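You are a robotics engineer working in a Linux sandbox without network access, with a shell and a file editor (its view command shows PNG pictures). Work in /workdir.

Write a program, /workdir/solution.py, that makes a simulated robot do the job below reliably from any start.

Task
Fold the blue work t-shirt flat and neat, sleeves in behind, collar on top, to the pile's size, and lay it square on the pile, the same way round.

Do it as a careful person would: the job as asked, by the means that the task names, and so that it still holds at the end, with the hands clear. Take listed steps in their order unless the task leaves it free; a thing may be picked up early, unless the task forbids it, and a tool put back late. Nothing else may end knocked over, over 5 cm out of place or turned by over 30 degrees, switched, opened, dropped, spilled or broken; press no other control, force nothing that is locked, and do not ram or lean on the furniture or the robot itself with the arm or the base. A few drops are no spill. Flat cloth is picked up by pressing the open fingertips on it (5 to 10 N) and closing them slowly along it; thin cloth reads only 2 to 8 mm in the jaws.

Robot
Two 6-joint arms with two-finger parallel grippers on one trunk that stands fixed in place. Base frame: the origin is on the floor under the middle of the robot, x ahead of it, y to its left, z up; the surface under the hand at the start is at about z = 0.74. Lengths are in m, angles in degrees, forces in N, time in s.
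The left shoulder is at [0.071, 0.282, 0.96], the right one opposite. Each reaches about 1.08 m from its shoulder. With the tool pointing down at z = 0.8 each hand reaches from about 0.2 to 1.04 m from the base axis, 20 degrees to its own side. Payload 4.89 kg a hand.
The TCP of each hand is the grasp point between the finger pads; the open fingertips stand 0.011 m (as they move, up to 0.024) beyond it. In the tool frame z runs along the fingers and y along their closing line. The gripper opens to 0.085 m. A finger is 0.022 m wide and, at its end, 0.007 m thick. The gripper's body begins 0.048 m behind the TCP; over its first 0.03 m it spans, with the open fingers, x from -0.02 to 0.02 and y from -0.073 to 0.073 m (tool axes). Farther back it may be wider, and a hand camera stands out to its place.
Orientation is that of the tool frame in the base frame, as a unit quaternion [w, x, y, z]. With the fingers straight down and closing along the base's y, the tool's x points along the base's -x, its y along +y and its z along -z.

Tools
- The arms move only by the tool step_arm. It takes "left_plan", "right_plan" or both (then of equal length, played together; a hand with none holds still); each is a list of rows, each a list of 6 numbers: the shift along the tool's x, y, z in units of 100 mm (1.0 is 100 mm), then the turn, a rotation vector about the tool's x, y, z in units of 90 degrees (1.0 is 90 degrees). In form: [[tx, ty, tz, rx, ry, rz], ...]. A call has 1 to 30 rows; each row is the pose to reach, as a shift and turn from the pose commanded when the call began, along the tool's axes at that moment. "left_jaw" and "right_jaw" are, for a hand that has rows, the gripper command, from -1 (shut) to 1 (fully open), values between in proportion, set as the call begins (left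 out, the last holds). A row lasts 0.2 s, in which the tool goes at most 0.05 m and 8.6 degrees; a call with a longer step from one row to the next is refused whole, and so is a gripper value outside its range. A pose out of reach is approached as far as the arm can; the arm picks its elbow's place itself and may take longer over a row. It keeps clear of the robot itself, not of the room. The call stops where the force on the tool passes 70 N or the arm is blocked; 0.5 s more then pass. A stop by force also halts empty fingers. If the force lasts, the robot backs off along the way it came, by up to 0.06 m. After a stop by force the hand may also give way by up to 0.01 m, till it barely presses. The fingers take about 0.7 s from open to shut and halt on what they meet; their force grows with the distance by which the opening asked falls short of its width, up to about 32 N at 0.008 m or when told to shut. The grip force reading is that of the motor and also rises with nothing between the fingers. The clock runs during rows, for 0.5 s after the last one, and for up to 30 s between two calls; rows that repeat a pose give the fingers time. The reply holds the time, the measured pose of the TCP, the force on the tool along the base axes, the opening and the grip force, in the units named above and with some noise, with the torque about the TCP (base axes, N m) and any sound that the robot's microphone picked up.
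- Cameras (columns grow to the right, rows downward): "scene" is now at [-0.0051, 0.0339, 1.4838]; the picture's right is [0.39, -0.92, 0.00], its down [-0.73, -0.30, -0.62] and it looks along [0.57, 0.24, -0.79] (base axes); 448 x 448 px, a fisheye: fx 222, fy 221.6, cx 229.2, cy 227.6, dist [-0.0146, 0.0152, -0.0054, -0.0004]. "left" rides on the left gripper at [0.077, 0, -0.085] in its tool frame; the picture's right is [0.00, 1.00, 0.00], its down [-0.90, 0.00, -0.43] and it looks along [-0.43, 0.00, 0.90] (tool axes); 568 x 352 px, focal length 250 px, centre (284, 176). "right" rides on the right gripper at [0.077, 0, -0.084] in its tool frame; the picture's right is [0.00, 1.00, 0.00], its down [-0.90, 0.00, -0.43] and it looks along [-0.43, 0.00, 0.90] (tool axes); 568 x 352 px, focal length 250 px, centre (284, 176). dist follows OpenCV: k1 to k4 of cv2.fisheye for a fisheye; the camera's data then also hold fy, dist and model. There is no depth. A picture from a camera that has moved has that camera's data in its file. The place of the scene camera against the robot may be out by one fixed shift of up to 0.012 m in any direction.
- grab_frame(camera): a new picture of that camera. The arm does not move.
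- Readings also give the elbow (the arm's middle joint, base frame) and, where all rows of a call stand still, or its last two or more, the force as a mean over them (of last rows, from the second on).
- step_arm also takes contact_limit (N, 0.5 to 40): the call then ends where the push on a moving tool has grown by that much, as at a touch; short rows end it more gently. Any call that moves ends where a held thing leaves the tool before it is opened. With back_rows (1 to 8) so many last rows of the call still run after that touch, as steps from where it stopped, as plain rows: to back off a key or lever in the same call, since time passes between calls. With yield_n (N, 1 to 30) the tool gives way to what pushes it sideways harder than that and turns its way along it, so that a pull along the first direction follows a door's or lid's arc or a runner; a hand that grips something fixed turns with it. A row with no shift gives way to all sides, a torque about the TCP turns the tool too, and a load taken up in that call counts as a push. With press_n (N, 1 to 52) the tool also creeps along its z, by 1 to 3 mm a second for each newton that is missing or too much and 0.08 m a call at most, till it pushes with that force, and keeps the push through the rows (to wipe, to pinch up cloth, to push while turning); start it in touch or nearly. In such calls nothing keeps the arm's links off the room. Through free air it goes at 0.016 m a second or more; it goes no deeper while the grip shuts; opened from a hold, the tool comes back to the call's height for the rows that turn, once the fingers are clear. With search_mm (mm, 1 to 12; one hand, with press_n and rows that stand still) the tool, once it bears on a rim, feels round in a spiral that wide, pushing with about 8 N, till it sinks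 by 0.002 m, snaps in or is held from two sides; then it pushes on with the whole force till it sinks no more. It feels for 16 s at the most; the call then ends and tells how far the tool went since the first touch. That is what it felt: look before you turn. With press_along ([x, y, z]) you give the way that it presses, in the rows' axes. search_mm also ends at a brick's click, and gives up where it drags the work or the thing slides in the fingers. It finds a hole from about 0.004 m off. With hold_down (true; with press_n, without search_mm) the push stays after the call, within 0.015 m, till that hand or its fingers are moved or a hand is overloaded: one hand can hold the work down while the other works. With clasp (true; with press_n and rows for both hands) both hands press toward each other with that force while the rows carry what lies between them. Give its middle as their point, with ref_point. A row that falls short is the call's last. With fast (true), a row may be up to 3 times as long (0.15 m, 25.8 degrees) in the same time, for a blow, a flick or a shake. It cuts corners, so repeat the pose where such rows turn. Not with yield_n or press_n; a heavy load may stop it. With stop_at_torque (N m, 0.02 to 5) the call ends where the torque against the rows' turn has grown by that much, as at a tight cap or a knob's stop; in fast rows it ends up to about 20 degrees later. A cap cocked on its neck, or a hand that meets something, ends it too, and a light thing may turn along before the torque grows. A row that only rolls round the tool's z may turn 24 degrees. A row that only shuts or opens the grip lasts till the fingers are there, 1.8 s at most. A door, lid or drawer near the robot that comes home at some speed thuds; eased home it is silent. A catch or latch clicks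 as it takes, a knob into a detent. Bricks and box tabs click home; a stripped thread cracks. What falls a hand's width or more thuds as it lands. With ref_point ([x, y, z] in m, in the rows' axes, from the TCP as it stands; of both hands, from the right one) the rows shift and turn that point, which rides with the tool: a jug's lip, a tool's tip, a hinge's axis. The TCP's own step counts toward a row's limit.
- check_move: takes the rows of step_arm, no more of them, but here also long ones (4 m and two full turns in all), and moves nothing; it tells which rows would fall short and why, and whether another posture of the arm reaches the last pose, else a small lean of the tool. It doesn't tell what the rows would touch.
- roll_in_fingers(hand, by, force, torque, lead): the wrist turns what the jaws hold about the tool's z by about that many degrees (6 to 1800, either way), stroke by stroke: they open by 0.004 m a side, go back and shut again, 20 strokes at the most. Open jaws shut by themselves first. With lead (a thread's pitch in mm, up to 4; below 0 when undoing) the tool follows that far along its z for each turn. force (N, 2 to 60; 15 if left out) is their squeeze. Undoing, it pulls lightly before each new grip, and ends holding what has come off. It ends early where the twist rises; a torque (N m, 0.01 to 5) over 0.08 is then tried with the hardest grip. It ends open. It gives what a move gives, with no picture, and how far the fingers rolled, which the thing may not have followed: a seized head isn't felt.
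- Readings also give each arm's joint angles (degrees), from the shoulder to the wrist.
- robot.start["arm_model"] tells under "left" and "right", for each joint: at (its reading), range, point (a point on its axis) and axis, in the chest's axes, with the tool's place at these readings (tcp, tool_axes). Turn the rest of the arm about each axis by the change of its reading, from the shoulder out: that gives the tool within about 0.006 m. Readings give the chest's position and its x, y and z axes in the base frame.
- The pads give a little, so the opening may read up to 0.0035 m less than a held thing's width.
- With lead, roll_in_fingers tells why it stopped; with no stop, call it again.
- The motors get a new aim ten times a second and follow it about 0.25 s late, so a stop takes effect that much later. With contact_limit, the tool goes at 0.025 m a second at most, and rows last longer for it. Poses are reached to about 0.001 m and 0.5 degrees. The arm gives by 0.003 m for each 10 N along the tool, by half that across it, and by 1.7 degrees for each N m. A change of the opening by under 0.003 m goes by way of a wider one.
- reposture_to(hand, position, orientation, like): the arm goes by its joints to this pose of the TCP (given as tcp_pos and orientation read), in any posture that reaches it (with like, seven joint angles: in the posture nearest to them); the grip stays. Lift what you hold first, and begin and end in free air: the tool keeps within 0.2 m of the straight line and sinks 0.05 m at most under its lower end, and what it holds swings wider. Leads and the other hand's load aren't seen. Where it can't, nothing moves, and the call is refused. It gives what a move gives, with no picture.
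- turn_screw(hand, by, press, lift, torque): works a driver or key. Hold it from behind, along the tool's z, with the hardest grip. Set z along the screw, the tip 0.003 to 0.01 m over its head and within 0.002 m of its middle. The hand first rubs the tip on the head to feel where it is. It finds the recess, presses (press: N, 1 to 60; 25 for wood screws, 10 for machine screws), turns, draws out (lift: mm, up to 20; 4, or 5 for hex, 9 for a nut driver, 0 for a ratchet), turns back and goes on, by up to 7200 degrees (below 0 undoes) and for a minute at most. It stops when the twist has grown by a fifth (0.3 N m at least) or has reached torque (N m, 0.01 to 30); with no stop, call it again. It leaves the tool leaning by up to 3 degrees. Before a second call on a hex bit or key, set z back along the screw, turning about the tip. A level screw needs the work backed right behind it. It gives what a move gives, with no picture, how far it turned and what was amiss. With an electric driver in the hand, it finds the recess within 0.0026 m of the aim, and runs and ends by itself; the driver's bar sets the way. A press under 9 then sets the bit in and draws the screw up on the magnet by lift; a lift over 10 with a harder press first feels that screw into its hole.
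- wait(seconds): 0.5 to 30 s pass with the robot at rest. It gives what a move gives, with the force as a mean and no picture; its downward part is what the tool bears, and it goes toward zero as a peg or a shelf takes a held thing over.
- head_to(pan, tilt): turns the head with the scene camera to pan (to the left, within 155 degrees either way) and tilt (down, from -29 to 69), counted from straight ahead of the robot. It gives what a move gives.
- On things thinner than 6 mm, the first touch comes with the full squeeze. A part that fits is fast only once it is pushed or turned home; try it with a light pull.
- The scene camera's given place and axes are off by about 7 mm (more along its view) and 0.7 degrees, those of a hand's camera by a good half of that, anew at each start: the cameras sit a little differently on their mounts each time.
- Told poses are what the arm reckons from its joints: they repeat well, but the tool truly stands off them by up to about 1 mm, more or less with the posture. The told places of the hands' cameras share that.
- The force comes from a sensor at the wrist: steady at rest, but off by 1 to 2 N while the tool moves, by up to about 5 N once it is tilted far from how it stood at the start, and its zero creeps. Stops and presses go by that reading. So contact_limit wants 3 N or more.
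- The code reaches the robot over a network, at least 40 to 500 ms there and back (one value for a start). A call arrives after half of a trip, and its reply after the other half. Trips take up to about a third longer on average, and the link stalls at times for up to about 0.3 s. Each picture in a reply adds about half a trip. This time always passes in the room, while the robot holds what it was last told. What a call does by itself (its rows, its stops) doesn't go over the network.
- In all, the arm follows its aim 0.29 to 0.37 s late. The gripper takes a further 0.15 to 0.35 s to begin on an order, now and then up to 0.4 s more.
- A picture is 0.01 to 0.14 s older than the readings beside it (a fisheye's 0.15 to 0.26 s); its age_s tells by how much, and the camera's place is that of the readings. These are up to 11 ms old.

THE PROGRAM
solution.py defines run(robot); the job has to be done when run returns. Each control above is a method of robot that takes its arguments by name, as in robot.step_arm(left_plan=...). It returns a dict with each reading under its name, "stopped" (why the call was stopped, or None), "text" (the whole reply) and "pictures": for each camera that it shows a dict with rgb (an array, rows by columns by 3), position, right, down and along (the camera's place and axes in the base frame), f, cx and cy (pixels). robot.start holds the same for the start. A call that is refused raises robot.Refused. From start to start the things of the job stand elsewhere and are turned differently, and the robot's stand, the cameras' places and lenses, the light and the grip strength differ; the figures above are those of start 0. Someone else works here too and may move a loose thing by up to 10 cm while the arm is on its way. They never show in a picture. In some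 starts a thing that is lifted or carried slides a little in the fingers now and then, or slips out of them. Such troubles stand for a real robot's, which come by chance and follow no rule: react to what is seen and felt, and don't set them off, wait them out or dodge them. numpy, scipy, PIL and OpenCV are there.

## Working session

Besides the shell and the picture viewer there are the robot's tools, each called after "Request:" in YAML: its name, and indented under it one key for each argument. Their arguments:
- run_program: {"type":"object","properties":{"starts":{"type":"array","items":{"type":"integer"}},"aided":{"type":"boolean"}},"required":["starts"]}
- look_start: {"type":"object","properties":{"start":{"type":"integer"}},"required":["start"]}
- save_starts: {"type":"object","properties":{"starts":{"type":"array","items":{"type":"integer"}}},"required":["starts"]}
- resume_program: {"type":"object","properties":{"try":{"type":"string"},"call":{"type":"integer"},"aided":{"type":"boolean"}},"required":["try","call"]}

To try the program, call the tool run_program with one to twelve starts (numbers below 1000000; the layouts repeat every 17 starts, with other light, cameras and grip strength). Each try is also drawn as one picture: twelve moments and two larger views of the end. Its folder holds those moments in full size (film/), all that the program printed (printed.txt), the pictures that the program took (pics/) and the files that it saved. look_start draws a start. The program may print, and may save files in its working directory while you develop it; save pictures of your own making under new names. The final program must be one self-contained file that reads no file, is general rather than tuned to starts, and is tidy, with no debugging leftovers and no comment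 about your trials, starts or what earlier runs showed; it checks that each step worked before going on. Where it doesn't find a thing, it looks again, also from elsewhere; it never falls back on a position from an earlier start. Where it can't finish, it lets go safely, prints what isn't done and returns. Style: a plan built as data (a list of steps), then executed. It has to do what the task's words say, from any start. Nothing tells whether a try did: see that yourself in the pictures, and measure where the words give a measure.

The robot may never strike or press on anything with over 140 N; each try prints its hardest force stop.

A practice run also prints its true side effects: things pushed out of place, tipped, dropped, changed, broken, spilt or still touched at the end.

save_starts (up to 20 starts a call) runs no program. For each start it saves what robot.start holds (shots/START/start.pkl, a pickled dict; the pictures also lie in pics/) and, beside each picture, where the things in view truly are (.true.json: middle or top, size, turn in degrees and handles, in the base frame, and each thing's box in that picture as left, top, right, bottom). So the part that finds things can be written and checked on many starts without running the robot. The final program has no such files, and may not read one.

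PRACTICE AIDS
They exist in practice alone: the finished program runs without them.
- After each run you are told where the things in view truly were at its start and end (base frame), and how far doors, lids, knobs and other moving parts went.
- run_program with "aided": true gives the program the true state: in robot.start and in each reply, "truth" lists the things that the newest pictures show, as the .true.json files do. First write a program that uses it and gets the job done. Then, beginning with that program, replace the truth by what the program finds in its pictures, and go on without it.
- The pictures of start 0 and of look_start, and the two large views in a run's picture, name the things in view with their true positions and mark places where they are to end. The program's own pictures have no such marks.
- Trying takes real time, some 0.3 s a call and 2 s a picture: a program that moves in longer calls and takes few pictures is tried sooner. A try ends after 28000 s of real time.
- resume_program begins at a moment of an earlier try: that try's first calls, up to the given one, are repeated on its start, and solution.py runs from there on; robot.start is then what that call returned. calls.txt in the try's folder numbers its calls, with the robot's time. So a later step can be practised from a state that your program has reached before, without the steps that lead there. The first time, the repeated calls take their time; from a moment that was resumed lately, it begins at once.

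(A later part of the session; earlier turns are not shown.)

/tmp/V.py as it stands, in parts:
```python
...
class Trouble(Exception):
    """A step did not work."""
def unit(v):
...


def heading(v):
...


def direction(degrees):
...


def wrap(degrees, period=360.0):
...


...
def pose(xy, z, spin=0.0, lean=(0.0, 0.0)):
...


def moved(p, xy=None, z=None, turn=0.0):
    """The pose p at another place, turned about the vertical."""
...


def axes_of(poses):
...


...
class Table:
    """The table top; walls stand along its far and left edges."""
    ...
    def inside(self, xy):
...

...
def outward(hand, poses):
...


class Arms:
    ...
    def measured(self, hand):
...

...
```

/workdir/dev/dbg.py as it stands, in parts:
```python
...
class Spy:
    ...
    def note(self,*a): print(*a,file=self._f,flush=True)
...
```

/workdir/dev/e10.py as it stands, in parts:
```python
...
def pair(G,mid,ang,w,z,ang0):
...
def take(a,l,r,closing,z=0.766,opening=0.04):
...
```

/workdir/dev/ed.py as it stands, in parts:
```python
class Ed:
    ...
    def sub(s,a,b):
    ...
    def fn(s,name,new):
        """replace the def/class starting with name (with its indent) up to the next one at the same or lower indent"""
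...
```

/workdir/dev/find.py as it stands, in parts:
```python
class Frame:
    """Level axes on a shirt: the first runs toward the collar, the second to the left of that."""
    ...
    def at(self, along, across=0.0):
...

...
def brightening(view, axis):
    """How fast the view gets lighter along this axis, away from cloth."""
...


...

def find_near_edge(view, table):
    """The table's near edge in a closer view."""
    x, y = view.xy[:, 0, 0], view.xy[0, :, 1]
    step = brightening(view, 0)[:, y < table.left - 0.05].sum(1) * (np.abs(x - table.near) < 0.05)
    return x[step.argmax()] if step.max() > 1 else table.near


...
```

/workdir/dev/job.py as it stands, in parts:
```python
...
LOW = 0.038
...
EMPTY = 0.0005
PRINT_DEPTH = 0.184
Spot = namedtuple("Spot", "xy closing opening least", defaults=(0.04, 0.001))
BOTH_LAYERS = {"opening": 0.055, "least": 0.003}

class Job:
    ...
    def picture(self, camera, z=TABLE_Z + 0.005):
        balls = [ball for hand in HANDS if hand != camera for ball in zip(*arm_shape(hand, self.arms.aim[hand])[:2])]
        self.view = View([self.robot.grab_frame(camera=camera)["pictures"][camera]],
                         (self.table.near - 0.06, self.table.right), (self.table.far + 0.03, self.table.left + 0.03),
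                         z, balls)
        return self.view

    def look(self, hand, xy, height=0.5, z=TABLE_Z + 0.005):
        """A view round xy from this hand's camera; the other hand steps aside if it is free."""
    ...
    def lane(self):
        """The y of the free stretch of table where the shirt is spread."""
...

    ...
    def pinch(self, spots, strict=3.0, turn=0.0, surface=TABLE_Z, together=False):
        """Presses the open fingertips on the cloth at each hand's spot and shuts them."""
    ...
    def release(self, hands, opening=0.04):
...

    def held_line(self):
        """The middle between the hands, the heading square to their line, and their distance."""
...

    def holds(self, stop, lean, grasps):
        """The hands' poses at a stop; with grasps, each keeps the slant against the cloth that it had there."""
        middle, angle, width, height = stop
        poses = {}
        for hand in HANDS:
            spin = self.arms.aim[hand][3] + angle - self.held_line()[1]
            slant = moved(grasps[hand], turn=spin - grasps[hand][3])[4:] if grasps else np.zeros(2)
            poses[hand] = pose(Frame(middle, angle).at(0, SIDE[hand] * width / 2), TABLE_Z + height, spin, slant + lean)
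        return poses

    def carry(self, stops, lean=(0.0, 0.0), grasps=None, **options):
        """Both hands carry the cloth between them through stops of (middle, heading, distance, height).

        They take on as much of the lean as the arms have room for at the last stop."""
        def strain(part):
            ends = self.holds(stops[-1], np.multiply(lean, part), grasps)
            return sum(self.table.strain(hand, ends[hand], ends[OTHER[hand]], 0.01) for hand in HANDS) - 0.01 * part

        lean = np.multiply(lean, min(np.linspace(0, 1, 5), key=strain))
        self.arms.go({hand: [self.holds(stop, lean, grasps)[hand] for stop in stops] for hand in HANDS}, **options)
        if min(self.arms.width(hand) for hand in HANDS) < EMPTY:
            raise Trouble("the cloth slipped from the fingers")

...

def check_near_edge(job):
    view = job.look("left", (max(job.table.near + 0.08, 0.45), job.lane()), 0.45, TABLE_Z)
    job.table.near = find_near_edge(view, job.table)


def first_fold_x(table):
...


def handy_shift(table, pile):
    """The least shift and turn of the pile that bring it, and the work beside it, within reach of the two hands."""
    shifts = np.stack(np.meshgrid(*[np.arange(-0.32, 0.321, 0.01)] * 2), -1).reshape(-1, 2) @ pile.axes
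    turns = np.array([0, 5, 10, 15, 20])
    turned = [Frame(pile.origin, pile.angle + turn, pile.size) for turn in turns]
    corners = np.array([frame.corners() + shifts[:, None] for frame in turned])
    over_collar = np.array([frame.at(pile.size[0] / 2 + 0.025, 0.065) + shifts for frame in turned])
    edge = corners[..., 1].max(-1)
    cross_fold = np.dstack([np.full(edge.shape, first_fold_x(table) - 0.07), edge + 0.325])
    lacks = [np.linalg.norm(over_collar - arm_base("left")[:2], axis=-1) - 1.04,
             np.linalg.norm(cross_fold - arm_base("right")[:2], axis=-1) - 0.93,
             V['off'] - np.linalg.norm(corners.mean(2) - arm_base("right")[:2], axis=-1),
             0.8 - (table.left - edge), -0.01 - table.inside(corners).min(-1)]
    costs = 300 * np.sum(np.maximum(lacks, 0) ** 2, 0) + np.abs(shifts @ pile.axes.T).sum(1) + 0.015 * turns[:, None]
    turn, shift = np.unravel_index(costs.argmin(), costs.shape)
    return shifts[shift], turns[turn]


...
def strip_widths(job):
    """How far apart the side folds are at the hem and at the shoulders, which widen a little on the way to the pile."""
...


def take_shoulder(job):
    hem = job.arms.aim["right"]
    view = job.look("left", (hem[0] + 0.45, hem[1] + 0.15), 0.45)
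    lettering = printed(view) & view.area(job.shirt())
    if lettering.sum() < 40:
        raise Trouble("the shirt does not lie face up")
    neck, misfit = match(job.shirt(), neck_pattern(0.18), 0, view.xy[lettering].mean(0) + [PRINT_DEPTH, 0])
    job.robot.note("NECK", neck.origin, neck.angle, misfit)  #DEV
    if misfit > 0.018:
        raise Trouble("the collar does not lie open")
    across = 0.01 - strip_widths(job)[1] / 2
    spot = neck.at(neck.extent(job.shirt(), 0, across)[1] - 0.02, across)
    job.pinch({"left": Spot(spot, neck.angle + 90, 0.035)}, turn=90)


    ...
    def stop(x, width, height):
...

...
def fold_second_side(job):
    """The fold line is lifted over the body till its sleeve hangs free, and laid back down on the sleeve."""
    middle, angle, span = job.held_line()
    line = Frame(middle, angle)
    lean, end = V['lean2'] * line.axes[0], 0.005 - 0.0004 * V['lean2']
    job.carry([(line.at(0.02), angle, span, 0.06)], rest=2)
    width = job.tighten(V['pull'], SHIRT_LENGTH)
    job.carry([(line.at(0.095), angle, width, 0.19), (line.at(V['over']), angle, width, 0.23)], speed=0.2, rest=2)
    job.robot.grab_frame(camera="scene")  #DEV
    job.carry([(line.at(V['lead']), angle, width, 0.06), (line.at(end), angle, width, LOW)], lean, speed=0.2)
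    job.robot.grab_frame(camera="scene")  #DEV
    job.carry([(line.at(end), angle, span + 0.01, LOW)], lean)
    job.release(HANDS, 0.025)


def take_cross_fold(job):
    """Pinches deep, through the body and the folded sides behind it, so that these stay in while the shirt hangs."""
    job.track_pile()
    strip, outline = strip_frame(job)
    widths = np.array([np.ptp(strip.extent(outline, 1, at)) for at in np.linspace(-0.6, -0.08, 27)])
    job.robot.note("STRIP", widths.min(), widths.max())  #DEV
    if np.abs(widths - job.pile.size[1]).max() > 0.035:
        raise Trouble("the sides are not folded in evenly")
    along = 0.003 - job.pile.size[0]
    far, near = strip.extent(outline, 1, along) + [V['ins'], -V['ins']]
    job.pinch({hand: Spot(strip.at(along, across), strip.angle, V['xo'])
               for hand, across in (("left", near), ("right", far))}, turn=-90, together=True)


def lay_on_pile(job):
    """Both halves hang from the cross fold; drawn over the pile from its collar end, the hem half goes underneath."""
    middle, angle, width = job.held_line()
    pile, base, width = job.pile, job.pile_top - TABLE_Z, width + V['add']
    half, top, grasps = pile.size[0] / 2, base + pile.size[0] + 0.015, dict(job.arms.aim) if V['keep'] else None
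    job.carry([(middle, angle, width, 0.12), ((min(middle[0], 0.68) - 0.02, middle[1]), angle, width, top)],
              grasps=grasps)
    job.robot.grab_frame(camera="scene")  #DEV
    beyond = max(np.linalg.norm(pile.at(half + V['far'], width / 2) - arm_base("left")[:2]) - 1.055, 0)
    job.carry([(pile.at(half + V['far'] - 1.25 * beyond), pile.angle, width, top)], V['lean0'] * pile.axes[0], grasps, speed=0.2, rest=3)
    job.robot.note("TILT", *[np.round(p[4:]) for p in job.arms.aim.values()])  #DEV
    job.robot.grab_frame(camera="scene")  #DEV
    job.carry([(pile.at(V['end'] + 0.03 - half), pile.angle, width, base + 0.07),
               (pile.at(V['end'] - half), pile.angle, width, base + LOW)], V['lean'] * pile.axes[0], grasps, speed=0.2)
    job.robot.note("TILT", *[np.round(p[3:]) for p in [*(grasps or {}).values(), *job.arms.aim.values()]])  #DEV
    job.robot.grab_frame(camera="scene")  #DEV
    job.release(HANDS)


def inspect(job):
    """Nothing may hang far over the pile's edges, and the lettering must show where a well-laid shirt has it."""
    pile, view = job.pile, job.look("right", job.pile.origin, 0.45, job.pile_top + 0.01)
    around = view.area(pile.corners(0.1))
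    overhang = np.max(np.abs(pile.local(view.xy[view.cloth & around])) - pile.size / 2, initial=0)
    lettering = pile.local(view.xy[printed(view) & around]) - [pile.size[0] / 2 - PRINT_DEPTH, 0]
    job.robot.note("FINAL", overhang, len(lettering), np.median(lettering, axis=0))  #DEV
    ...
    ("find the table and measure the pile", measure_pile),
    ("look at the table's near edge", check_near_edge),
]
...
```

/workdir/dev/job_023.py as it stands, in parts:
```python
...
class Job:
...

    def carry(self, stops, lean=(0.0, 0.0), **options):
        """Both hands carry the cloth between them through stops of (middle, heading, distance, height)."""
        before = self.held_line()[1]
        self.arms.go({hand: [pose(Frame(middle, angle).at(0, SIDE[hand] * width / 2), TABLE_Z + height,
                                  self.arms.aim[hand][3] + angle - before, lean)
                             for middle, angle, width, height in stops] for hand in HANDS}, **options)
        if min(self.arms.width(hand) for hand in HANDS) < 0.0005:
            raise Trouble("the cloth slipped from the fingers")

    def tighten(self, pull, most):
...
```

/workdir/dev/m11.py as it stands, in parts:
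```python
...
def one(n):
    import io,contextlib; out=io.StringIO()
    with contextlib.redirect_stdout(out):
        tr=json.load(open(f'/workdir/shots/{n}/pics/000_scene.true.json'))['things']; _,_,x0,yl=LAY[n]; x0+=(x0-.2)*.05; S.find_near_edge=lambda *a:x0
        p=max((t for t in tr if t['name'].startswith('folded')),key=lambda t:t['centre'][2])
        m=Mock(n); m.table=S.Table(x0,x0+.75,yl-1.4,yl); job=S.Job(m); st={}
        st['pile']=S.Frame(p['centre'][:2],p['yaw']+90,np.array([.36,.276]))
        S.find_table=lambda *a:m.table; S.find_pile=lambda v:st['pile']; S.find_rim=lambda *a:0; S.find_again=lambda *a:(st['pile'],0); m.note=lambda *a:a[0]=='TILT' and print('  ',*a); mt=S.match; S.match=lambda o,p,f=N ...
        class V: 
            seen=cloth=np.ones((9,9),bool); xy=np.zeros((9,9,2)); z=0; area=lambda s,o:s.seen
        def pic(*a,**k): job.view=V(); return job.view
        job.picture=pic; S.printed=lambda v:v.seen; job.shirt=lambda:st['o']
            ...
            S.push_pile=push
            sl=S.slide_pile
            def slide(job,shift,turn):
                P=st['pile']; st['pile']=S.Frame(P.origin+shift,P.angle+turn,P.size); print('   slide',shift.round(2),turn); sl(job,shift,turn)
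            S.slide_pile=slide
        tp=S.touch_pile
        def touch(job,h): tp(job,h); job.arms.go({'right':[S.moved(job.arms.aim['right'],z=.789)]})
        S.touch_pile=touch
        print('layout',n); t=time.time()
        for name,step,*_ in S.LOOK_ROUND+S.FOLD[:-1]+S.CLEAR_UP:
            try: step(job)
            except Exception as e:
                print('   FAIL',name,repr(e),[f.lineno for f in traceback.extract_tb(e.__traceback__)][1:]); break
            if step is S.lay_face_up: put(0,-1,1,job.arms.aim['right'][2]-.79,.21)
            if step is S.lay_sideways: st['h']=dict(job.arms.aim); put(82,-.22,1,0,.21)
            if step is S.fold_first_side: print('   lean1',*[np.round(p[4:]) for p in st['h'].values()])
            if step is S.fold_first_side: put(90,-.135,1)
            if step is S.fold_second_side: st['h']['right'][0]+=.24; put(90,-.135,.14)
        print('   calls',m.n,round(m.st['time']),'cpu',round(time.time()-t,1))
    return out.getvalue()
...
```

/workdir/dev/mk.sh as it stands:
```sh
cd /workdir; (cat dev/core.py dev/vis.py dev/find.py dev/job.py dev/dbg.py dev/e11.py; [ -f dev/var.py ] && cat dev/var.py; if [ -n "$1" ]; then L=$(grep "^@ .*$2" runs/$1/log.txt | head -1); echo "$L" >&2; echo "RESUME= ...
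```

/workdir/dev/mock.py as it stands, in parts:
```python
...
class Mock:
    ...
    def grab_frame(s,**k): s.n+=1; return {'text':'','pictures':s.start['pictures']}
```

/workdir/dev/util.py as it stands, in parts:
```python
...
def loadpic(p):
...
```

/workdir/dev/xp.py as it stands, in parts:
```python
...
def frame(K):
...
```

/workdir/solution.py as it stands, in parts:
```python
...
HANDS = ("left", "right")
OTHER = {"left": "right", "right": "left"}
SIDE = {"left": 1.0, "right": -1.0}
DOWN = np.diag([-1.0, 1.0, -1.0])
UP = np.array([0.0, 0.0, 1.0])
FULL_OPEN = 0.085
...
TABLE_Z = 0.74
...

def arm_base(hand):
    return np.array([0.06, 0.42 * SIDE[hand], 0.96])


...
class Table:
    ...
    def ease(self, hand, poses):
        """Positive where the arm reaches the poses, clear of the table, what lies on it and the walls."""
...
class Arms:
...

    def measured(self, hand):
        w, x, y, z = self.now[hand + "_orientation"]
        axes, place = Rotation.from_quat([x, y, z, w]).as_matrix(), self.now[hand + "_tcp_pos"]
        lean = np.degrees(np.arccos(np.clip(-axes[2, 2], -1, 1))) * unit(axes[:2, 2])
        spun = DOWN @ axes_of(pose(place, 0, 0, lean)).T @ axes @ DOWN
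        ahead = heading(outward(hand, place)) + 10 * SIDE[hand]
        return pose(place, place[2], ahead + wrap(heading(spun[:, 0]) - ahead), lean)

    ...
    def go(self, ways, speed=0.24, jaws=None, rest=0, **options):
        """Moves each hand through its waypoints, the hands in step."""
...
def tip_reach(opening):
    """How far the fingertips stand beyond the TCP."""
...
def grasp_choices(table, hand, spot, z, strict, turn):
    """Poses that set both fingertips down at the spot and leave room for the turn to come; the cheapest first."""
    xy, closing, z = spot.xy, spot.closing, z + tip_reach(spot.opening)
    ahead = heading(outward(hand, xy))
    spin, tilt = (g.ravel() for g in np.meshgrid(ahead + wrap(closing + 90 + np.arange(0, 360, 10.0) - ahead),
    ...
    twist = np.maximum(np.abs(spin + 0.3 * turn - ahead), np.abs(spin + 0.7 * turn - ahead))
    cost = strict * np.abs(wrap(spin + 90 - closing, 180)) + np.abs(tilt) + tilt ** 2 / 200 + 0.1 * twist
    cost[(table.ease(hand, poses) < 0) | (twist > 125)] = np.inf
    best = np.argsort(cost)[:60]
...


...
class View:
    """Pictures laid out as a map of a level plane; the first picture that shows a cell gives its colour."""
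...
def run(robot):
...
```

```bash
cd /workdir/dev
cp core.py core_029.py; cp find.py find_029.py; python3 - <<'E'
from ed import Ed
with Ed('core.py') as e:
    e.sub('''def arm_base(hand):''','''def pose_of(place, axes, spin):
    """The pose with these tool axes; its spin is counted near the given one."""
    lean = np.degrees(np.arccos(np.clip(-axes[2, 2], -1, 1))) * unit(axes[:2, 2])
    spun = DOWN @ axes_of(pose(place, 0, 0, lean)).T @ axes @ DOWN
    return pose(place, place[2], spin + wrap(heading(spun[:, 0]) - spin), lean)


def swung(p, *leans):
    """The pose p swung by each lean in turn about the place where its shut fingertips met the table."""
    turn = np.eye(3)
    for lean in leans:
        turn = axes_of(pose(p, 0, 0, lean)) @ DOWN @ turn
    return pose_of(p[:3] + tip_reach(0) * (turn @ UP - UP), turn @ axes_of(p), p[3])


def arm_base(hand):''')
    e.fn("    def measured",'''    def measured(self, hand):
        w, x, y, z = self.now[hand + "_orientation"]
        axes, place = Rotation.from_quat([x, y, z, w]).as_matrix(), self.now[hand + "_tcp_pos"]
        return pose_of(place, axes, heading(outward(hand, place)) + 10 * SIDE[hand])
''')
    e.sub("np.abs(tilt) + tilt ** 2 / 200 + 0.1 * twist","np.abs(tilt - spot.tilt) + tilt ** 2 / 200 + 0.1 * twist")
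with Ed('find.py') as e:
    e.fn("def find_near_edge",'''def find_edge(view, table, axis):
    """The table's near edge (axis 0) or its right one (axis 1), if this closer view shows it."""
    line, guess = view.xy[..., axis].take(0, 1 - axis), (table.near, table.right)[axis]
    step = np.sum(brightening(view, axis) * (view.xy[..., 1] < table.left - 0.05), 1 - axis)
    step *= np.abs(line - guess) < 0.05 + 0.02 * axis
    return line[step.argmax()] if step.max() > 1 else guess
''')
with Ed('job.py') as e:
    e.sub('''"xy closing opening least", defaults=(0.04, 0.001))''','''"xy closing opening least tilt", defaults=(0.04, 0.001, 0))''')
    e.fn("    def holds",'''    def holds(self, stop, lean):
        """The hands' poses at a stop of (middle, heading, distance, height)."""
        middle, angle, width, height = stop
        return {hand: pose(Frame(middle, angle).at(0, SIDE[hand] * width / 2), TABLE_Z + height,
                           self.arms.aim[hand][3] + angle - self.held_line()[1], lean) for hand in HANDS}

    def rigid_holds(self, stop, pitch):
        """Poses at a stop that keep the pinched fold straight: the hands only pitch about it, as little as they can
        beyond the given angle."""
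        forward, pitches, tries = direction(stop[1]), np.arange(-10, 101, 5), {}
        for hand, p in self.holds(stop, (0, 0)).items():
            held = moved(self.arms.aim[hand], p, p[2], p[3] - self.arms.aim[hand][3])
            tries[hand] = np.array([swung(held, angle * forward, V['roll'] * (stop[3] > 0.2) * SIDE[hand] * direction(stop[1] + 90)) for angle in pitches])
        grid = {"left": tries["left"][:, None], "right": tries["right"][None]}
        costs = sum(self.table.strain(hand, grid[hand], grid[OTHER[hand]], 0.015) for hand in HANDS)
        costs = costs + 2e-6 * (np.abs(pitches - pitch) + np.abs(pitches - pitch)[:, None])
        return {hand: tries[hand][pick] for hand, pick in zip(HANDS, np.unravel_index(costs.argmin(), costs.shape))}

    def convey(self, holds, **options):
        """Both hands take the cloth through these pairs of poses."""
        self.arms.go({hand: [pair[hand] for pair in holds] for hand in HANDS}, **options)
        if min(self.arms.width(hand) for hand in HANDS) < EMPTY:
            raise Trouble("the cloth slipped from the fingers")
''')
    e.fn("    def carry",'''    def carry(self, stops, lean=(0.0, 0.0), **options):
        """Takes the cloth through the stops, with as much of the lean as the arms have room for at the last one."""
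        def strain(part):
            ends = self.holds(stops[-1], np.multiply(lean, part))
            return sum(self.table.strain(hand, ends[hand], ends[OTHER[hand]], 0.01) for hand in HANDS) - 0.01 * part

        lean = np.multiply(lean, min(np.linspace(0, 1, 5), key=strain))
        self.convey([self.holds(stop, lean) for stop in stops], **options)
''')
    e.fn("def check_near_edge",'''def check_edges(job):
    job.table.right = find_edge(job.picture("right", TABLE_Z), job.table, 1)
    view = job.look("left", (max(job.table.near + 0.08, 0.45), job.lane()), 0.45, TABLE_Z)
    job.table.near = find_edge(view, job.table, 0)
''')
    e.sub('''("look at the table's near edge", check_near_edge)''','''("look at the table's edges", check_edges)''')
    e.sub("first_fold_x(table) - 0.07), edge + 0.325])","first_fold_x(table) - 0.07), edge + 0.355])")
    e.sub("""    lacks = [np.linalg.norm(over_collar""","""    bounds = Table(table.near - 0.05, table.far, table.right - 0.015, table.left)
    lacks = [np.linalg.norm(over_collar""")
    e.sub("-0.01 - table.inside(corners).min(-1)]","-2 * bounds.inside(corners).min(-1)]")
    e.sub("axis=-1) - 1.04,","axis=-1) - 1.03,")
    e.sub("across = 0.01 - strip_widths(job)[1] / 2","across = 0.014 - strip_widths(job)[1] / 2")
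    e.sub("along = 0.003 - job.pile.size[0]","along = -0.004 - job.pile.size[0]")
    e.sub("""    job.pinch({hand: Spot(strip.at(along, across), strip.angle, V['xo'])
               for hand, across in (("left", near), ("right", far))}, turn=-90, together=True)""",
"""    job.pinch({"left": Spot(strip.at(along, near), strip.angle, FULL_OPEN, tilt=35),
               "right": Spot(strip.at(along, far), strip.angle, FULL_OPEN)}, turn=-90, together=True)""")
    e.sub("""    lean, end = V['lean2'] * line.axes[0], 0.005 - 0.0004 * V['lean2']
""","""    beyond_reach = np.linalg.norm(line.at(0.2, -0.01) - arm_base("right")[:2]) - 0.935
    lean, end = V['lean2'] * line.axes[0], -0.009 - np.clip(1.3 * beyond_reach, 0, 0.035)
    job.robot.note("DRAW", end)  #DEV
""")
    e.fn("def lay_on_pile",'''def lay_on_pile(job):
    """Both halves hang from the cross fold; drawn over the pile from its collar end, the hem half goes underneath."""
    def between(first, last, count):
        return [tuple(a + (np.asarray(b) - a) * k / count for a, b in zip(first, last)) for k in range(1, count + 1)]

    middle, angle, width = job.held_line()
    pile, base, width = job.pile, job.pile_top - TABLE_Z, width + V['add']
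    half, top = pile.size[0] / 2, base + pile.size[0] + 0.03
    beyond_reach = max(np.linalg.norm(pile.at(half + V['far'], width / 2) - arm_base("left")[:2]) - V['reach'], 0)
    lifted = middle, angle, width, 0.12
    hanging = (min(middle[0], 0.68) - 0.02, middle[1] - 0.02), angle, width, top
    over = pile.at(half + V['far'] - 1.25 * beyond_reach), pile.angle, width, top
    landed = pile.at(V['end'] - half), pile.angle, width, base + LOW + 0.004
    way_out = [job.rigid_holds(stop, 0) for stop in [lifted, *between(lifted, hanging, 2)]]
    way_out += [job.rigid_holds(stop, pitch) for stop, pitch in zip(between(hanging, over, 4), (10, 20, 30, 35))]
    way_down = [job.rigid_holds(stop, 35) for stop in between(over, landed, 4)]
    job.robot.note("TILT", np.round(beyond_reach, 3), *[np.round(p[3:]) for pair in (job.arms.aim, way_out[2], way_out[-1], way_down[-1]) for p in pair.values()])  #DEV
    job.convey(way_out, speed=0.2, rest=3)
    job.robot.grab_frame(camera="scene")  #DEV
    job.convey(way_down, speed=0.2)
    job.robot.grab_frame(camera="scene")  #DEV
    job.robot.grab_frame(camera="left")  #DEV
    job.robot.grab_frame(camera="right")  #DEV
    job.release(HANDS)
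''')
with Ed('m11.py') as e:
    e.sub("S.find_near_edge=lambda *a:x0","S.find_edge=lambda v,t,a:(x0,yl-1.375)[a]")
    e.sub("st['h']['right'][0]+=.24;","st['h']['right'][0]+=.27; st['h']['right'][1]+=.012;")
    e.sub("        print('layout',n); t=time.time()","""        tr0=job.arms.trace
        def trc(ways):
            paths,strain=tr0(ways)
            if step is S.lay_on_pile and len(paths)==2 and len(ways['left'])>2:
                P=paths; dev=[]
                if 'r' not in st: st['r']={h:S.axes_of(job.arms.aim[h]).T@S.unit(job.arms.aim['left'][:3]-job.arms.aim['right'][:3]) for h in P}; st['g']={h:S.axes_of(job.arms.aim[h]).T@[0,0,-.024] for h in P}
                g={h:P[h][:,:3]+S.axes_of(P[h])@st['g'][h] for h in P}; L=S.unit(g['left']-g['right'])
                print('   dev',*[int(np.degrees(np.arccos(np.clip(np.sum(S.axes_of(P[h])@st['r'][h]*L,-1),-1,1))).max()) for h in S.HANDS],round(strain,3) or '')
            return paths,strain
        job.arms.trace=trc
        print('layout',n); t=time.time()""")
E
cat > var.py <<'E'
V=dict(pull=1.5,ins=0.074,add=0.005,end=0.03,taper=[.007,-.003],lean1=30,lean2=35,off=.5,far=.04,over=.225,lead=.06,roll=0,reach=1.06)
VARS={}
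ROUNDS=2
E
cd ..; sh dev/mk.sh; python3 dev/m11.py | grep -v -E "lean1|push|calls" | tr '\n' ' ' | sed 's/layout/\nL/g; s/\.\([] ]\)/\1/g; s/  */ /g'
```

```text
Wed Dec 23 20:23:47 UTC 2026

L 0 slide [-0.14 0.05] 0 TILT 0 [ 0 35 0] [180 10 -0] [ 0 35 0] [178 10 20] [-92 57 -25] [104 36 -0] [-84 40 -27] [104 36 -0] dev 0 1 dev 0 0 
L 1 slide [-0.18 0.1 ] 0 TILT 0 [ 0 35 0] [180 -0 0] [ 0 35 0] [180 0 10] [-108 42 -40] [89 35 -1] [-102 30 -38] [89 20 -0] dev 0 0 dev 0 0 
L 2 slide [0.07 0.11] 0 TILT 0 [-0 35 -0] [180 -0 0] [ 0 35 0] [180 0 5] [-101 47 -35] [96 35 4] [-90 21 -34] [96 20 2] dev 0 0 dev 0 0 
L 3 slide [-0.14 0.09] 0 TILT 0 [-0 35 -0] [180 -0 0] [-0 35 -0] [180 -0 25] [-117 36 -46] [80 34 -6] [-111 23 -42] [80 25 -4] dev 0 1 dev 0 0 
L 4 slide [-0.14 -0.06] 5 TILT 0 [-0 35 -0] [180 10 -0] [-0 35 -0] [178 10 20] [-91 72 -16] [111 36 4] [-77 43 -21] [111 36 4] dev 5 1 dev 6 2 
L 5 TILT 0 [ 0 35 0] [180 -0 -0] [ 0 35 0] [180 0 30] [-88 38 -29] [103 34 8] [-85 29 -30] [103 10 2] dev 0 1 dev 0 0 
L 6 slide [0.04 0.03] 0 TILT 0 [ 0 35 0] [180 -0 0] [ 0 35 0] [180 -0 20] [-121 32 -49] [76 34 -8] [-115 20 -43] [76 10 -2] dev 0 1 dev 0 0 
L 7 slide [-0.19 0.09] 0 TILT 0 [ 0 35 0] [180 10 -0] [ 0 35 0] [178 10 20] [-98 49 -32] [96 36 -5] [-92 36 -32] [96 36 -5] dev 0 1 dev 0 0 
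L 8 slide [-0.15 -0.26] 10 TILT 0.015 [ 0 35 0] [180 10 -0] [ 0 35 0] [178 10 20] [-108 53 -39] [90 35 -9] [-98 32 -35] [90 35 -9] dev 1 1 dev 0 0 
L 9 slide [-0.12 -0.02] 0 TILT 0 [ 0 35 0] [180 10 -0] [ 0 35 0] [178 10 20] [-91 52 -26] [103 36 -1] [-85 39 -27] [103 36 -1] dev 0 0 dev 0 0 
L 10 slide [ 0.05 -0 ] 0 TILT 0 [-0 35 -0] [180 -0 0] [-0 35 -0] [180 0 25] [-103 29 -38] [88 35 -1] [-103 29 -38] [88 10 -0] dev 0 1 dev 0 0 
L 11 TILT 0 [-0 35 -0] [180 -0 0] [-0 35 -0] [180 0 25] [-100 31 -36] [91 35 1] [-100 31 -36] [91 25 0] dev 0 1 dev 0 0 
L 12 slide [-0.1 0.01] 0 TILT 0 [-0 35 -0] [180 -0 0] [-0 35 -0] [180 0 15] [-104 45 -37] [93 35 2] [-98 32 -35] [93 25 1] dev 0 0 dev 0 0 
L 13 slide [-0.07 0.05] 0 TILT 0 [ 0 35 0] [180 -0 0] [ 0 35 0] [180 0 30] [-97 49 -31] [100 34 6] [-91 36 -31] [100 34 6] dev 0 1 dev 0 0 
L 14 slide [0.06 0.16] 10 TILT 0 [-0 35 -0] [180 -0 0] [-0 35 -0] [180 0 15] [-113 39 -44] [84 35 -4] [-107 26 -40] [84 10 -1] dev 0 0 dev 0 0 
L 15 slide [0.04 0.01] 0 TILT 0 [ 0 35 0] [180 -0 0] [ 0 35 0] [180 -0 25] [-81 41 -24] [110 33 12] [-76 29 -28] [110 19 7] dev 0 1 dev 0 0 
L 16 slide [-0.16 -0.14] 0 TILT 0 [-0 35 -0] [180 10 -0] [-0 35 -0] [178 10 25] [-102 46 -35] [92 35 -8] [-96 33 -34] [92 35 -8] dev 0 1 dev 0 0 
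```

```bash
cd /workdir && python3 - <<'E'
import solution as S, numpy as np
T=S.Table()
for ang in (-15,0,10,20):
  for y in (-.42,-.3,-.2):
    row=[]
    for pitch in (35,50,65,80):
        best=None
        for x in np.arange(.4,1.0,.005):
            P=S.Frame((x,y),ang)
            p=S.swung(S.moved(S.pose(P.at(.22,.065),1.17,0,(35,0)),turn=ang-90),pitch*P.axes[0])
            if T.ease('left',p)>0.004: best=(np.linalg.norm(P.at(.22,.065)-[.06,.42]).round(3),np.linalg.norm(P.at(0,.2)-[.06,.42]).round(3))
        row.append(best and tuple(map(float,best)))
    print(ang,y,row)
E
```

```text
-15 -0.42 [(1.013, 0.759), (1.048, 0.792), (1.073, 0.816), (1.076, 0.819)]
-15 -0.3 [(1.007, 0.749), (1.046, 0.789), (1.068, 0.811), (1.076, 0.819)]
-15 -0.2 [(0.996, 0.742), (1.04, 0.787), (1.064, 0.813), (1.068, 0.817)]
0 -0.42 [(1.015, 0.774), (1.044, 0.8), (1.065, 0.818), (1.068, 0.821)]
0 -0.3 [(1.011, 0.757), (1.049, 0.794), (1.069, 0.813), (1.077, 0.821)]
0 -0.2 [(1.007, 0.749), (1.049, 0.791), (1.07, 0.812), (1.079, 0.821)]
10 -0.42 [(1.01, 0.785), (1.038, 0.809), (1.052, 0.821), (1.052, 0.821)]
10 -0.3 [(1.015, 0.77), (1.047, 0.8), (1.063, 0.815), (1.067, 0.819)]
10 -0.2 [(1.013, 0.759), (1.047, 0.793), (1.069, 0.814), (1.073, 0.818)]
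20 -0.42 [(1.003, 0.799), (1.024, 0.817), (1.035, 0.826), (1.032, 0.823)]
20 -0.3 [(1.01, 0.781), (1.039, 0.807), (1.056, 0.822), (1.056, 0.822)]
20 -0.2 [(1.012, 0.769), (1.043, 0.799), (1.061, 0.815), (1.066, 0.82)]
```

```bash
cd /workdir/dev && python3 - <<'E'
from ed import Ed
with Ed('job.py') as e:
    e.sub("over_collar = np.array([frame.at(pile.size[0] / 2 + 0.025, 0.065) + shifts for frame in turned])","wrist = np.array([frame.at(*LANDING_WRIST) + shifts for frame in turned])")
    e.sub("""np.linalg.norm(over_collar - arm_base("left")[:2], axis=-1) - 1.03,""","""np.linalg.norm(wrist - arm_base("left")[:2], axis=-1) - 0.8,""")
    e.sub("""max(np.linalg.norm(pile.at(half + V['far'], width / 2) - arm_base("left")[:2]) - V['reach'], 0)""","""max(np.linalg.norm(pile.at(*LANDING_WRIST) - arm_base("left")[:2]) - 0.815, 0)""")
    e.sub("1.25 * beyond_reach","1.5 * beyond_reach")
    e.sub("PRINT_DEPTH = 0.184\n","PRINT_DEPTH = 0.184\nLANDING_WRIST = (0.0, 0.2)\n")
E
cd ..; sh dev/mk.sh; python3 dev/m11.py | grep -v -E "lean1|calls" | tr '\n' ' ' | sed 's/layout/\nL/g; s/\.\([] ]\)/\1/g; s/  */ /g'
```

```text
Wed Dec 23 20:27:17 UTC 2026

L 0 slide [-0.14 0.05] 0 TILT 0 [ 0 35 0] [180 10 -0] [ 0 35 0] [178 10 20] [-92 57 -25] [104 36 -0] [-84 40 -27] [104 36 -0] dev 0 1 dev 0 0 push 0 0.12 push 1 -0.09 
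L 1 slide [-0.15 0.12] 0 TILT 0 [ 0 35 0] [180 -0 0] [ 0 35 0] [180 0 15] [-110 46 -41] [89 35 -1] [-102 30 -38] [89 25 -0] dev 1 0 dev 0 0 push 0 0.15 push 1 -0.12 
L 2 slide [0.07 0.11] 0 TILT 0 [-0 35 -0] [180 -0 0] [ 0 35 0] [180 0 5] [-101 47 -35] [96 35 4] [-90 21 -34] [96 20 2] dev 0 0 dev 0 0 push 1 -0.1 push 0 -0.08 
L 3 slide [-0.14 0.06] 0 TILT 0 [-0 35 -0] [180 -0 0] [-0 35 -0] [180 -0 20] [-121 43 -50] [80 34 -6] [-111 23 -42] [80 20 -3] dev 1 1 dev 0 0 push 0 0.15 push 1 -0.03 
L 4 slide [-0.15 -0.04] 0 TILT 0.01 [ 0 35 0] [180 10 -0] [ 0 35 0] [178 10 20] [-92 62 -22] [106 36 1] [-82 41 -25] [106 36 1] dev 1 0 dev 0 0 push 0 0.15 
L 5 TILT 0 [ 0 35 0] [180 -0 -0] [ 0 35 0] [180 0 30] [-88 38 -29] [103 34 8] [-85 29 -30] [103 10 2] dev 0 1 dev 0 0 
L 6 slide [0.04 0.02] 0 TILT 0 [ 0 35 0] [180 -0 0] [ 0 35 0] [180 -0 20] [-123 36 -50] [76 34 -8] [-115 20 -43] [76 10 -2] dev 1 1 dev 0 0 push 0 -0.03 push 1 -0.03 
L 7 slide [-0.18 0.09] 0 TILT 0 [ 0 35 0] [180 10 0] [ 0 35 0] [178 10 20] [-98 49 -32] [96 36 -5] [-92 36 -32] [96 36 -5] dev 0 1 dev 0 0 push 0 0.16 push 1 -0.12 
L 8 slide [-0.15 -0.26] 10 TILT 0.005 [ 0 35 0] [180 10 -0] [ 0 35 0] [178 10 20] [-110 57 -40] [90 35 -9] [-98 32 -35] [90 35 -9] dev 1 1 dev 0 0 push 1 0.255 push 0 0.164 push 1 0.029 
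L 9 slide [-0.12 -0.02] 0 TILT 0 [ 0 35 0] [180 10 -0] [ 0 35 0] [178 10 20] [-91 52 -26] [103 36 -1] [-85 39 -27] [103 36 -1] dev 0 0 dev 0 0 push 0 0.12 
L 10 slide [ 0.05 -0 ] 0 TILT 0 [-0 35 -0] [180 -0 0] [-0 35 -0] [180 0 25] [-103 29 -38] [88 35 -1] [-103 29 -38] [88 10 -0] dev 0 1 dev 0 0 push 0 -0.05 
L 11 TILT 0 [-0 35 -0] [180 -0 0] [-0 35 -0] [180 0 25] [-100 31 -36] [91 35 1] [-100 31 -36] [91 25 0] dev 0 1 dev 0 0 
L 12 slide [-0.09 0.02] 0 TILT 0 [ 0 35 0] [180 -0 -0] [ 0 35 0] [180 0 15] [-106 49 -38] [93 35 2] [-98 32 -35] [93 25 1] dev 1 0 dev 0 0 push 0 0.09 push 1 -0.02 
L 13 slide [-0.06 0.05] 0 TILT 0 [-0 35 -0] [180 -0 -0] [-0 35 -0] [180 0 30] [-99 53 -31] [100 34 6] [-91 36 -31] [100 34 6] dev 0 1 dev 0 0 push 1 -0.06 push 0 0.05 
L 14 slide [0.05 0.15] 5 TILT 0 [-0 35 -0] [180 -0 0] [-0 35 -0] [180 0 15] [-124 46 -52] [79 34 -7] [-112 23 -42] [79 10 -2] dev 2 0 dev 0 0 push 1 -0.159 push 0 -0.024 
L 15 slide [0.04 0.01] 0 TILT 0 [ 0 35 0] [180 -0 0] [ 0 35 0] [180 -0 25] [-81 41 -24] [110 33 12] [-76 29 -28] [110 19 7] dev 0 1 dev 0 0 push 0 -0.04 
L 16 slide [-0.14 -0.14] 0 TILT 0 [ 0 35 0] [180 10 -0] [ 0 35 0] [178 10 25] [-104 50 -36] [92 35 -8] [-96 33 -34] [92 35 -8] dev 1 1 dev 0 0 push 0 0.15 push 1 0.13 
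```

```bash
cd /workdir && cat dev/off.py && python3 - <<'E'
import sys,glob,subprocess; sys.path.insert(0,'dev')
from util import loadpic
import solution as S, numpy as np
for r in sorted(glob.glob('runs/029_*')+glob.glob('runs/026_*')):
    f=subprocess.run(['python3','dev/pk.py','measure the pile:r:*',r[5:]],capture_output=True,text=True).stdout.split()[-1]
    L=[l for l in open(r+'/log.txt') if l.startswith('@')][0]; T=S.Table(*eval(L.split(' ',2)[2])[1])
    v=S.View([loadpic(f)],(T.near-.06,T.right-.1),(T.far+.03,T.left+.03),.74)
    print(r[-2:],int(r[-2:])%17,T.right,round(S.find_edge(v,T,1),3),round(T.left-1.4,3))
E
```

```text
# offline helpers: rebuild a job's view from a logged picture
import sys,re,glob,os; sys.path.insert(0,'/workdir'); sys.path.insert(0,'/workdir/dev')
import numpy as np, cv2
from PIL import Image
from util import loadpic
from pk import pics
import solution as S
from solution import *
def state(run,n):
    st=None
    for l in open(f'/workdir/runs/{run}/log.txt'):
        if l.startswith('@') and int(l.split()[1])<n: st=eval(l.split(' ',2)[2])
    return st
def jobs(words,cam,k,pat,z=0.745):
    for r in sorted(sum([glob.glob('/workdir/runs/'+p) for p in pat.split()],[])):
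        r=os.path.basename(r)
        L=[(n,f) for s,c,n,f in pics(r) if words in s and c[0]==cam]
        for n,f in (L if k=='*' else L[k:k+1 or None]):
            st=state(r,n)
            j=Job.__new__(Job); T,P=st[1],st[2]; j.table=Table(*T); j.pile=Frame(P[:2],P[2],np.array(P[3:5]))
            j.cam=loadpic('/workdir/'+f)
            j.view=View([j.cam],(T[0]-0.06,T[2]),(T[1]+0.03,T[3]+0.03),z); j.name=f[5:-4].replace('pics/','')
            yield j
def show(ims,cols,scale=1):
    h=max(i.shape[0] for i in ims); w=max(i.shape[1] for i in ims); out=[]
    for i in ims:
        i=np.asarray(i,float)
        if i.ndim==2: i=np.dstack([i]*3)
        o=np.zeros((h,w,3),np.uint8); o[:i.shape[0],:i.shape[1]]=np.clip(i[::-1,::-1]*230,0,255); out.append(o)
    while len(out)%cols: out.append(0*out[0])
    o=np.vstack([np.hstack(out[k:k+cols]) for k in range(0,len(out),cols)])
    Image.fromarray(cv2.resize(o,None,fx=scale,fy=scale,interpolation=cv2.INTER_AREA if scale<1 else cv2.INTER_CUBIC)).save('/tmp/a.png')
51 0 -0.7155 -0.686 -0.685
53 2 -0.8197 -0.85 -0.83
55 4 -0.5976 -0.598 -0.61
56 5 -0.6884 -0.683 -0.678
60 9 -0.6625 -0.638 -0.66
61 10 -0.7095 -0.687 -0.712
62 11 -0.7027 -0.695 -0.705
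66 15 -0.6946 -0.685 -0.682
69 1 -0.8018 -0.779 -0.802
71 3 -0.6915 -0.699 -0.686
75 7 -0.6829 -0.698 -0.678
76 8 -0.467 -0.432 -0.422
80 12 -0.787 -0.787 -0.769
81 13 -0.6897 -0.69 -0.685
82 14 -0.829 -0.847 -0.834
84 16 -0.5632 -0.538 -0.531
```

```bash
cd /workdir/dev && python3 - <<'E'
from ed import Ed
with Ed('job.py') as e:
    e.sub("""                         (self.table.near - 0.06, self.table.right), (self.table.far + 0.03, self.table.left + 0.03),
                         z, balls)""","""                         (table.near - 0.06, table.right - 0.06), (table.far + 0.03, table.left + 0.03), z, balls)""")
    e.sub("""        balls = [ball for hand""","""        table = self.table
        balls = [ball for hand""")
E
sed -i 's/^VARS=.*/VARS={2:dict(roll=12),6:dict(roll=12),10:dict(roll=12)}/' var.py; cd ..; sh dev/mk.sh; python3 dev/m11.py 2 6 | grep -v -E "lean1|calls" | tr '\n' ' '
```

```text
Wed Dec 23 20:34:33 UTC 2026
layout 2    slide [0.07 0.11] 0    TILT 0 [-0. 35. -0.] [180.  -0.   0.] [ 0. 35.  0.] [180.   0.   5.] [-101.   47.  -35.] [96. 35.  4.] [-90.  21. -34.] [96. 20.  2.]    dev 0 0     dev 0 0     push 1 -0.1    push 0 -0.08 layout 6    slide [0.04 0.02] 0    TILT 0 [ 0. 35.  0.] [180.  -0.   0.] [ 0. 35.  0.] [180.  -0.  20.] [-123.   36.  -50.] [76. 34. -8.] [-115.   20.  -43.] [76. 10. -2.]    dev 1 1     dev 0 0     push 0 -0.03    push 1 -0.03 
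```

Request:
run_program:
  starts: [201,204,206,208,210,212,215,216]

```text
start 201: the program ran to its end; ended at 319 s after 194 calls; force stops 0; side effects: none; picture: runs/030_start201/film.png
truly, at the start (base frame, m): blue work t-shirt middle [0.373, -0.162, 0.781], its own corners (two of the hem, then the upper outer ends) [[0.235, -0.125, 0.742], [0.372, -0.143, 0.741], [0.29, -0.242, 0.743], [0.3, -0.087, 0.741]], the middle of its top edge [0.513, -0.164, 0.749], 13% lying open; folded work t-shirt middle [0.502, -0.54, 0.769], turned -106.0 degrees; folded work t-shirt middle [0.502, -0.542, 0.749], turned -108.0 degrees
truly, at the end (base frame, m): blue work t-shirt middle [0.466, -0.532, 0.79], its own corners (two of the hem, then the upper outer ends) [[0.626, -0.508, 0.781], [0.578, -0.622, 0.79], [0.539, -0.568, 0.789], [0.606, -0.415, 0.747]], the middle of its top edge [0.631, -0.609, 0.79], 31% lying open
{}
Could not check the folded shirt: the shirt does not lie neatly on the pile
Could not pinch a corner of the shirt: the shirt is not in view
Could not pinch a corner of the shirt: the shirt is not in view
Could not pinch a corner of the shirt: the shirt is not in view
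Not done: pinch a corner of the shirt; let the shirt hang out; bring the pile within reach of both hands; spread the shirt by its diagonal; spread the shirt by its sleeves; pinch the hem; lay the shirt out face up; pinch the shoulder on the first fold line; turn the shirt sideways; pinch the hem on the first fold line; fold the first side in behind; pinch the second fold line; fold the second side in behind; pinch the cross fold; fold the shirt onto the pile; check the folded shirt

start 204: the program ran to its end; ended at 348 s after 188 calls; force stops 0; side effects: none; picture: runs/030_start204/film.png
truly, at the start (base frame, m): blue work t-shirt middle [0.715, 0.051, 0.781], its own corners (two of the hem, then the upper outer ends) [[0.584, 0.108, 0.742], [0.717, 0.069, 0.741], [0.622, -0.017, 0.743], [0.654, 0.136, 0.741]], the middle of its top edge [0.853, 0.029, 0.749], 13% lying open; folded work t-shirt middle [0.838, -0.392, 0.769], turned -73.0 degrees; folded work t-shirt middle [0.842, -0.399, 0.749], turned -76.0 degrees
truly, at the end (base frame, m): blue work t-shirt middle [0.807, -0.429, 0.797], its own corners (two of the hem, then the upper outer ends) [[0.858, -0.301, 0.785], [0.93, -0.514, 0.783], [0.893, -0.438, 0.785], [0.894, -0.36, 0.785]], the middle of its top edge [0.999, -0.375, 0.781], 30% lying open
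{}
The shirt lies folded on the pile.

start 206: the program ran to its end; ended at 322 s after 197 calls; force stops 0; side effects: none; picture: runs/030_start206/film.png
truly, at the start (base frame, m): blue work t-shirt middle [0.408, -0.195, 0.781], its own corners (two of the hem, then the upper outer ends) [[0.283, -0.127, 0.742], [0.411, -0.177, 0.741], [0.309, -0.254, 0.743], [0.354, -0.105, 0.741]], the middle of its top edge [0.544, -0.229, 0.749], 13% lying open; folded work t-shirt middle [0.487, -0.538, 0.769], turned -84.0 degrees; folded work t-shirt middle [0.492, -0.54, 0.749], turned -87.0 degrees
truly, at the end (base frame, m): blue work t-shirt middle [0.449, -0.541, 0.791], its own corners (two of the hem, then the upper outer ends) [[0.555, -0.462, 0.781], [0.589, -0.628, 0.804], [0.508, -0.54, 0.786], [0.532, -0.426, 0.784]], the middle of its top edge [0.621, -0.541, 0.781], 31% lying open
{'roll': 12}
Could not check the folded shirt: the shirt does not lie neatly on the pile
Could not pinch a corner of the shirt: the shirt is not in view
Could not pinch a corner of the shirt: the shirt is not in view
Could not pinch a corner of the shirt: the shirt is not in view
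Not done: pinch a corner of the shirt; let the shirt hang out; bring the pile within reach of both hands; spread the shirt by its diagonal; spread the shirt by its sleeves; pinch the hem; lay the shirt out face up; pinch the shoulder on the first fold line; turn the shirt sideways; pinch the hem on the first fold line; fold the first side in behind; pinch the second fold line; fold the second side in behind; pinch the cross fold; fold the shirt onto the pile; check the folded shirt

start 208: the program ran to its end; ended at 332 s after 195 calls; force stops 0; side effects: none; picture: runs/030_start208/film.png
truly, at the start (base frame, m): blue work t-shirt middle [0.799, 0.089, 0.781], its own corners (two of the hem, then the upper outer ends) [[0.657, 0.08, 0.742], [0.792, 0.106, 0.741], [0.747, -0.013, 0.743], [0.706, 0.137, 0.741]], the middle of its top edge [0.932, 0.133, 0.749], 13% lying open
truly, at the end (base frame, m): blue work t-shirt middle [0.845, -0.299, 0.793], its own corners (two of the hem, then the upper outer ends) [[0.917, -0.153, 0.793], [0.974, -0.293, 0.784], [0.932, -0.275, 0.788], [0.927, -0.216, 0.806]], the middle of its top edge [1.022, -0.245, 0.781], 30% lying open
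{}
The shirt lies folded on the pile.

start 210: the program ran to its end; ended at 300 s after 187 calls; force stops 0; side effects: none; picture: runs/030_start210/film.png
truly, at the start (base frame, m): blue work t-shirt middle [0.527, 0.036, 0.781], its own corners (two of the hem, then the upper outer ends) [[0.398, 0.096, 0.742], [0.53, 0.054, 0.741], [0.433, -0.03, 0.743], [0.468, 0.123, 0.741]], the middle of its top edge [0.665, 0.011, 0.749], 13% lying open; folded work t-shirt middle [0.514, -0.379, 0.769], turned -104.0 degrees; folded work t-shirt middle [0.515, -0.382, 0.749], turned -107.0 degrees
truly, at the end (base frame, m): blue work t-shirt middle [0.484, -0.375, 0.791], its own corners (two of the hem, then the upper outer ends) [[0.658, -0.276, 0.799], [0.618, -0.488, 0.784], [0.553, -0.423, 0.784], [0.596, -0.339, 0.786]], the middle of its top edge [0.655, -0.445, 0.781], 31% lying open
{'roll': 12}
Could not check the folded shirt: the shirt does not lie neatly on the pile
Could not pinch a corner of the shirt: the shirt is not in view
Could not pinch a corner of the shirt: the shirt is not in view
Could not pinch a corner of the shirt: the shirt is not in view
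Not done: pinch a corner of the shirt; let the shirt hang out; bring the pile within reach of both hands; spread the shirt by its diagonal; spread the shirt by its sleeves; pinch the hem; lay the shirt out face up; pinch the shoulder on the first fold line; turn the shirt sideways; pinch the hem on the first fold line; fold the first side in behind; pinch the second fold line; fold the second side in behind; pinch the cross fold; fold the shirt onto the pile; check the folded shirt

start 212: the program ran to its end; ended at 295 s after 183 calls; force stops 0; side effects: none; picture: runs/030_start212/film.png
truly, at the start (base frame, m): blue work t-shirt middle [0.824, 0.298, 0.781], its own corners (two of the hem, then the upper outer ends) [[0.701, 0.37, 0.742], [0.828, 0.316, 0.741], [0.723, 0.242, 0.743], [0.773, 0.39, 0.741]], the middle of its top edge [0.958, 0.26, 0.749], 13% lying open; folded work t-shirt middle [0.856, -0.039, 0.769], turned -97.0 degrees; folded work t-shirt middle [0.86, -0.051, 0.749], turned -99.0 degrees
truly, at the end (base frame, m): blue work t-shirt middle [0.804, -0.059, 0.79], its own corners (two of the hem, then the upper outer ends) [[0.973, 0.027, 0.788], [0.922, -0.151, 0.788], [0.873, -0.153, 0.788], [0.875, -0.007, 0.784]], the middle of its top edge [0.984, -0.081, 0.781], 33% lying open
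{}
The shirt lies folded on the pile.

start 215: the program ran to its end; ended at 105 s after 56 calls; force stops 0; side effects: none; picture: runs/030_start215/film.png
truly, at the start (base frame, m): blue work t-shirt middle [0.564, 0.065, 0.781], its own corners (two of the hem, then the upper outer ends) [[0.436, 0.127, 0.742], [0.567, 0.083, 0.741], [0.469, 0.001, 0.743], [0.506, 0.153, 0.741]], the middle of its top edge [0.701, 0.038, 0.749], 13% lying open; folded work t-shirt middle [0.608, -0.291, 0.769], turned -89.0 degrees; folded work t-shirt middle [0.614, -0.299, 0.749], turned -92.0 degrees
truly, at the end (base frame, m): blue work t-shirt middle [0.613, 0.121, 0.76], its own corners (two of the hem, then the upper outer ends) [[0.73, 0.007, 0.741], [0.575, 0.083, 0.742], [0.531, -0.055, 0.751], [0.621, -0.045, 0.751]], the middle of its top edge [0.64, 0.213, 0.776], 21% lying open; folded work t-shirt middle [0.608, -0.291, 0.769], turned -89.0 degrees; folded work t-shirt middle [0.614, -0.299, 0.749], turned -92.0 degrees
{}
Could not spread the shirt by its diagonal: stopped in row 15 (left hand): the arm was blocked; the commanded pose is now the measured one
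Could not put the shirt down and clear the hands: stopped in row 3 (left hand): the arm was blocked; the commanded pose is now the measured one
Not done: put the shirt down and clear the hands; pinch a corner of the shirt; let the shirt hang out; bring the pile within reach of both hands; spread the shirt by its diagonal; spread the shirt by its sleeves; pinch the hem; lay the shirt out face up; pinch the shoulder on the first fold line; turn the shirt sideways; pinch the hem on the first fold line; fold the first side in behind; pinch the second fold line; fold the second side in behind; pinch the cross fold; fold the shirt onto the pile; check the folded shirt

start 216: the program ran to its end; ended at 332 s after 185 calls; force stops 0; side effects: none; picture: runs/030_start216/film.png
truly, at the start (base frame, m): blue work t-shirt middle [0.707, -0.117, 0.781], its own corners (two of the hem, then the upper outer ends) [[0.579, -0.054, 0.742], [0.71, -0.099, 0.741], [0.611, -0.18, 0.743], [0.65, -0.029, 0.741]], the middle of its top edge [0.844, -0.145, 0.749], 13% lying open; folded work t-shirt middle [0.709, -0.379, 0.769], turned -87.0 degrees; folded work t-shirt middle [0.714, -0.384, 0.749], turned -89.0 degrees
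truly, at the end (base frame, m): blue work t-shirt middle [0.676, -0.387, 0.793], its own corners (two of the hem, then the upper outer ends) [[0.785, -0.27, 0.787], [0.78, -0.413, 0.787], [0.766, -0.378, 0.792], [0.76, -0.396, 0.806]], the middle of its top edge [0.86, -0.373, 0.781], 30% lying open
{}
The shirt lies folded on the pile.
```

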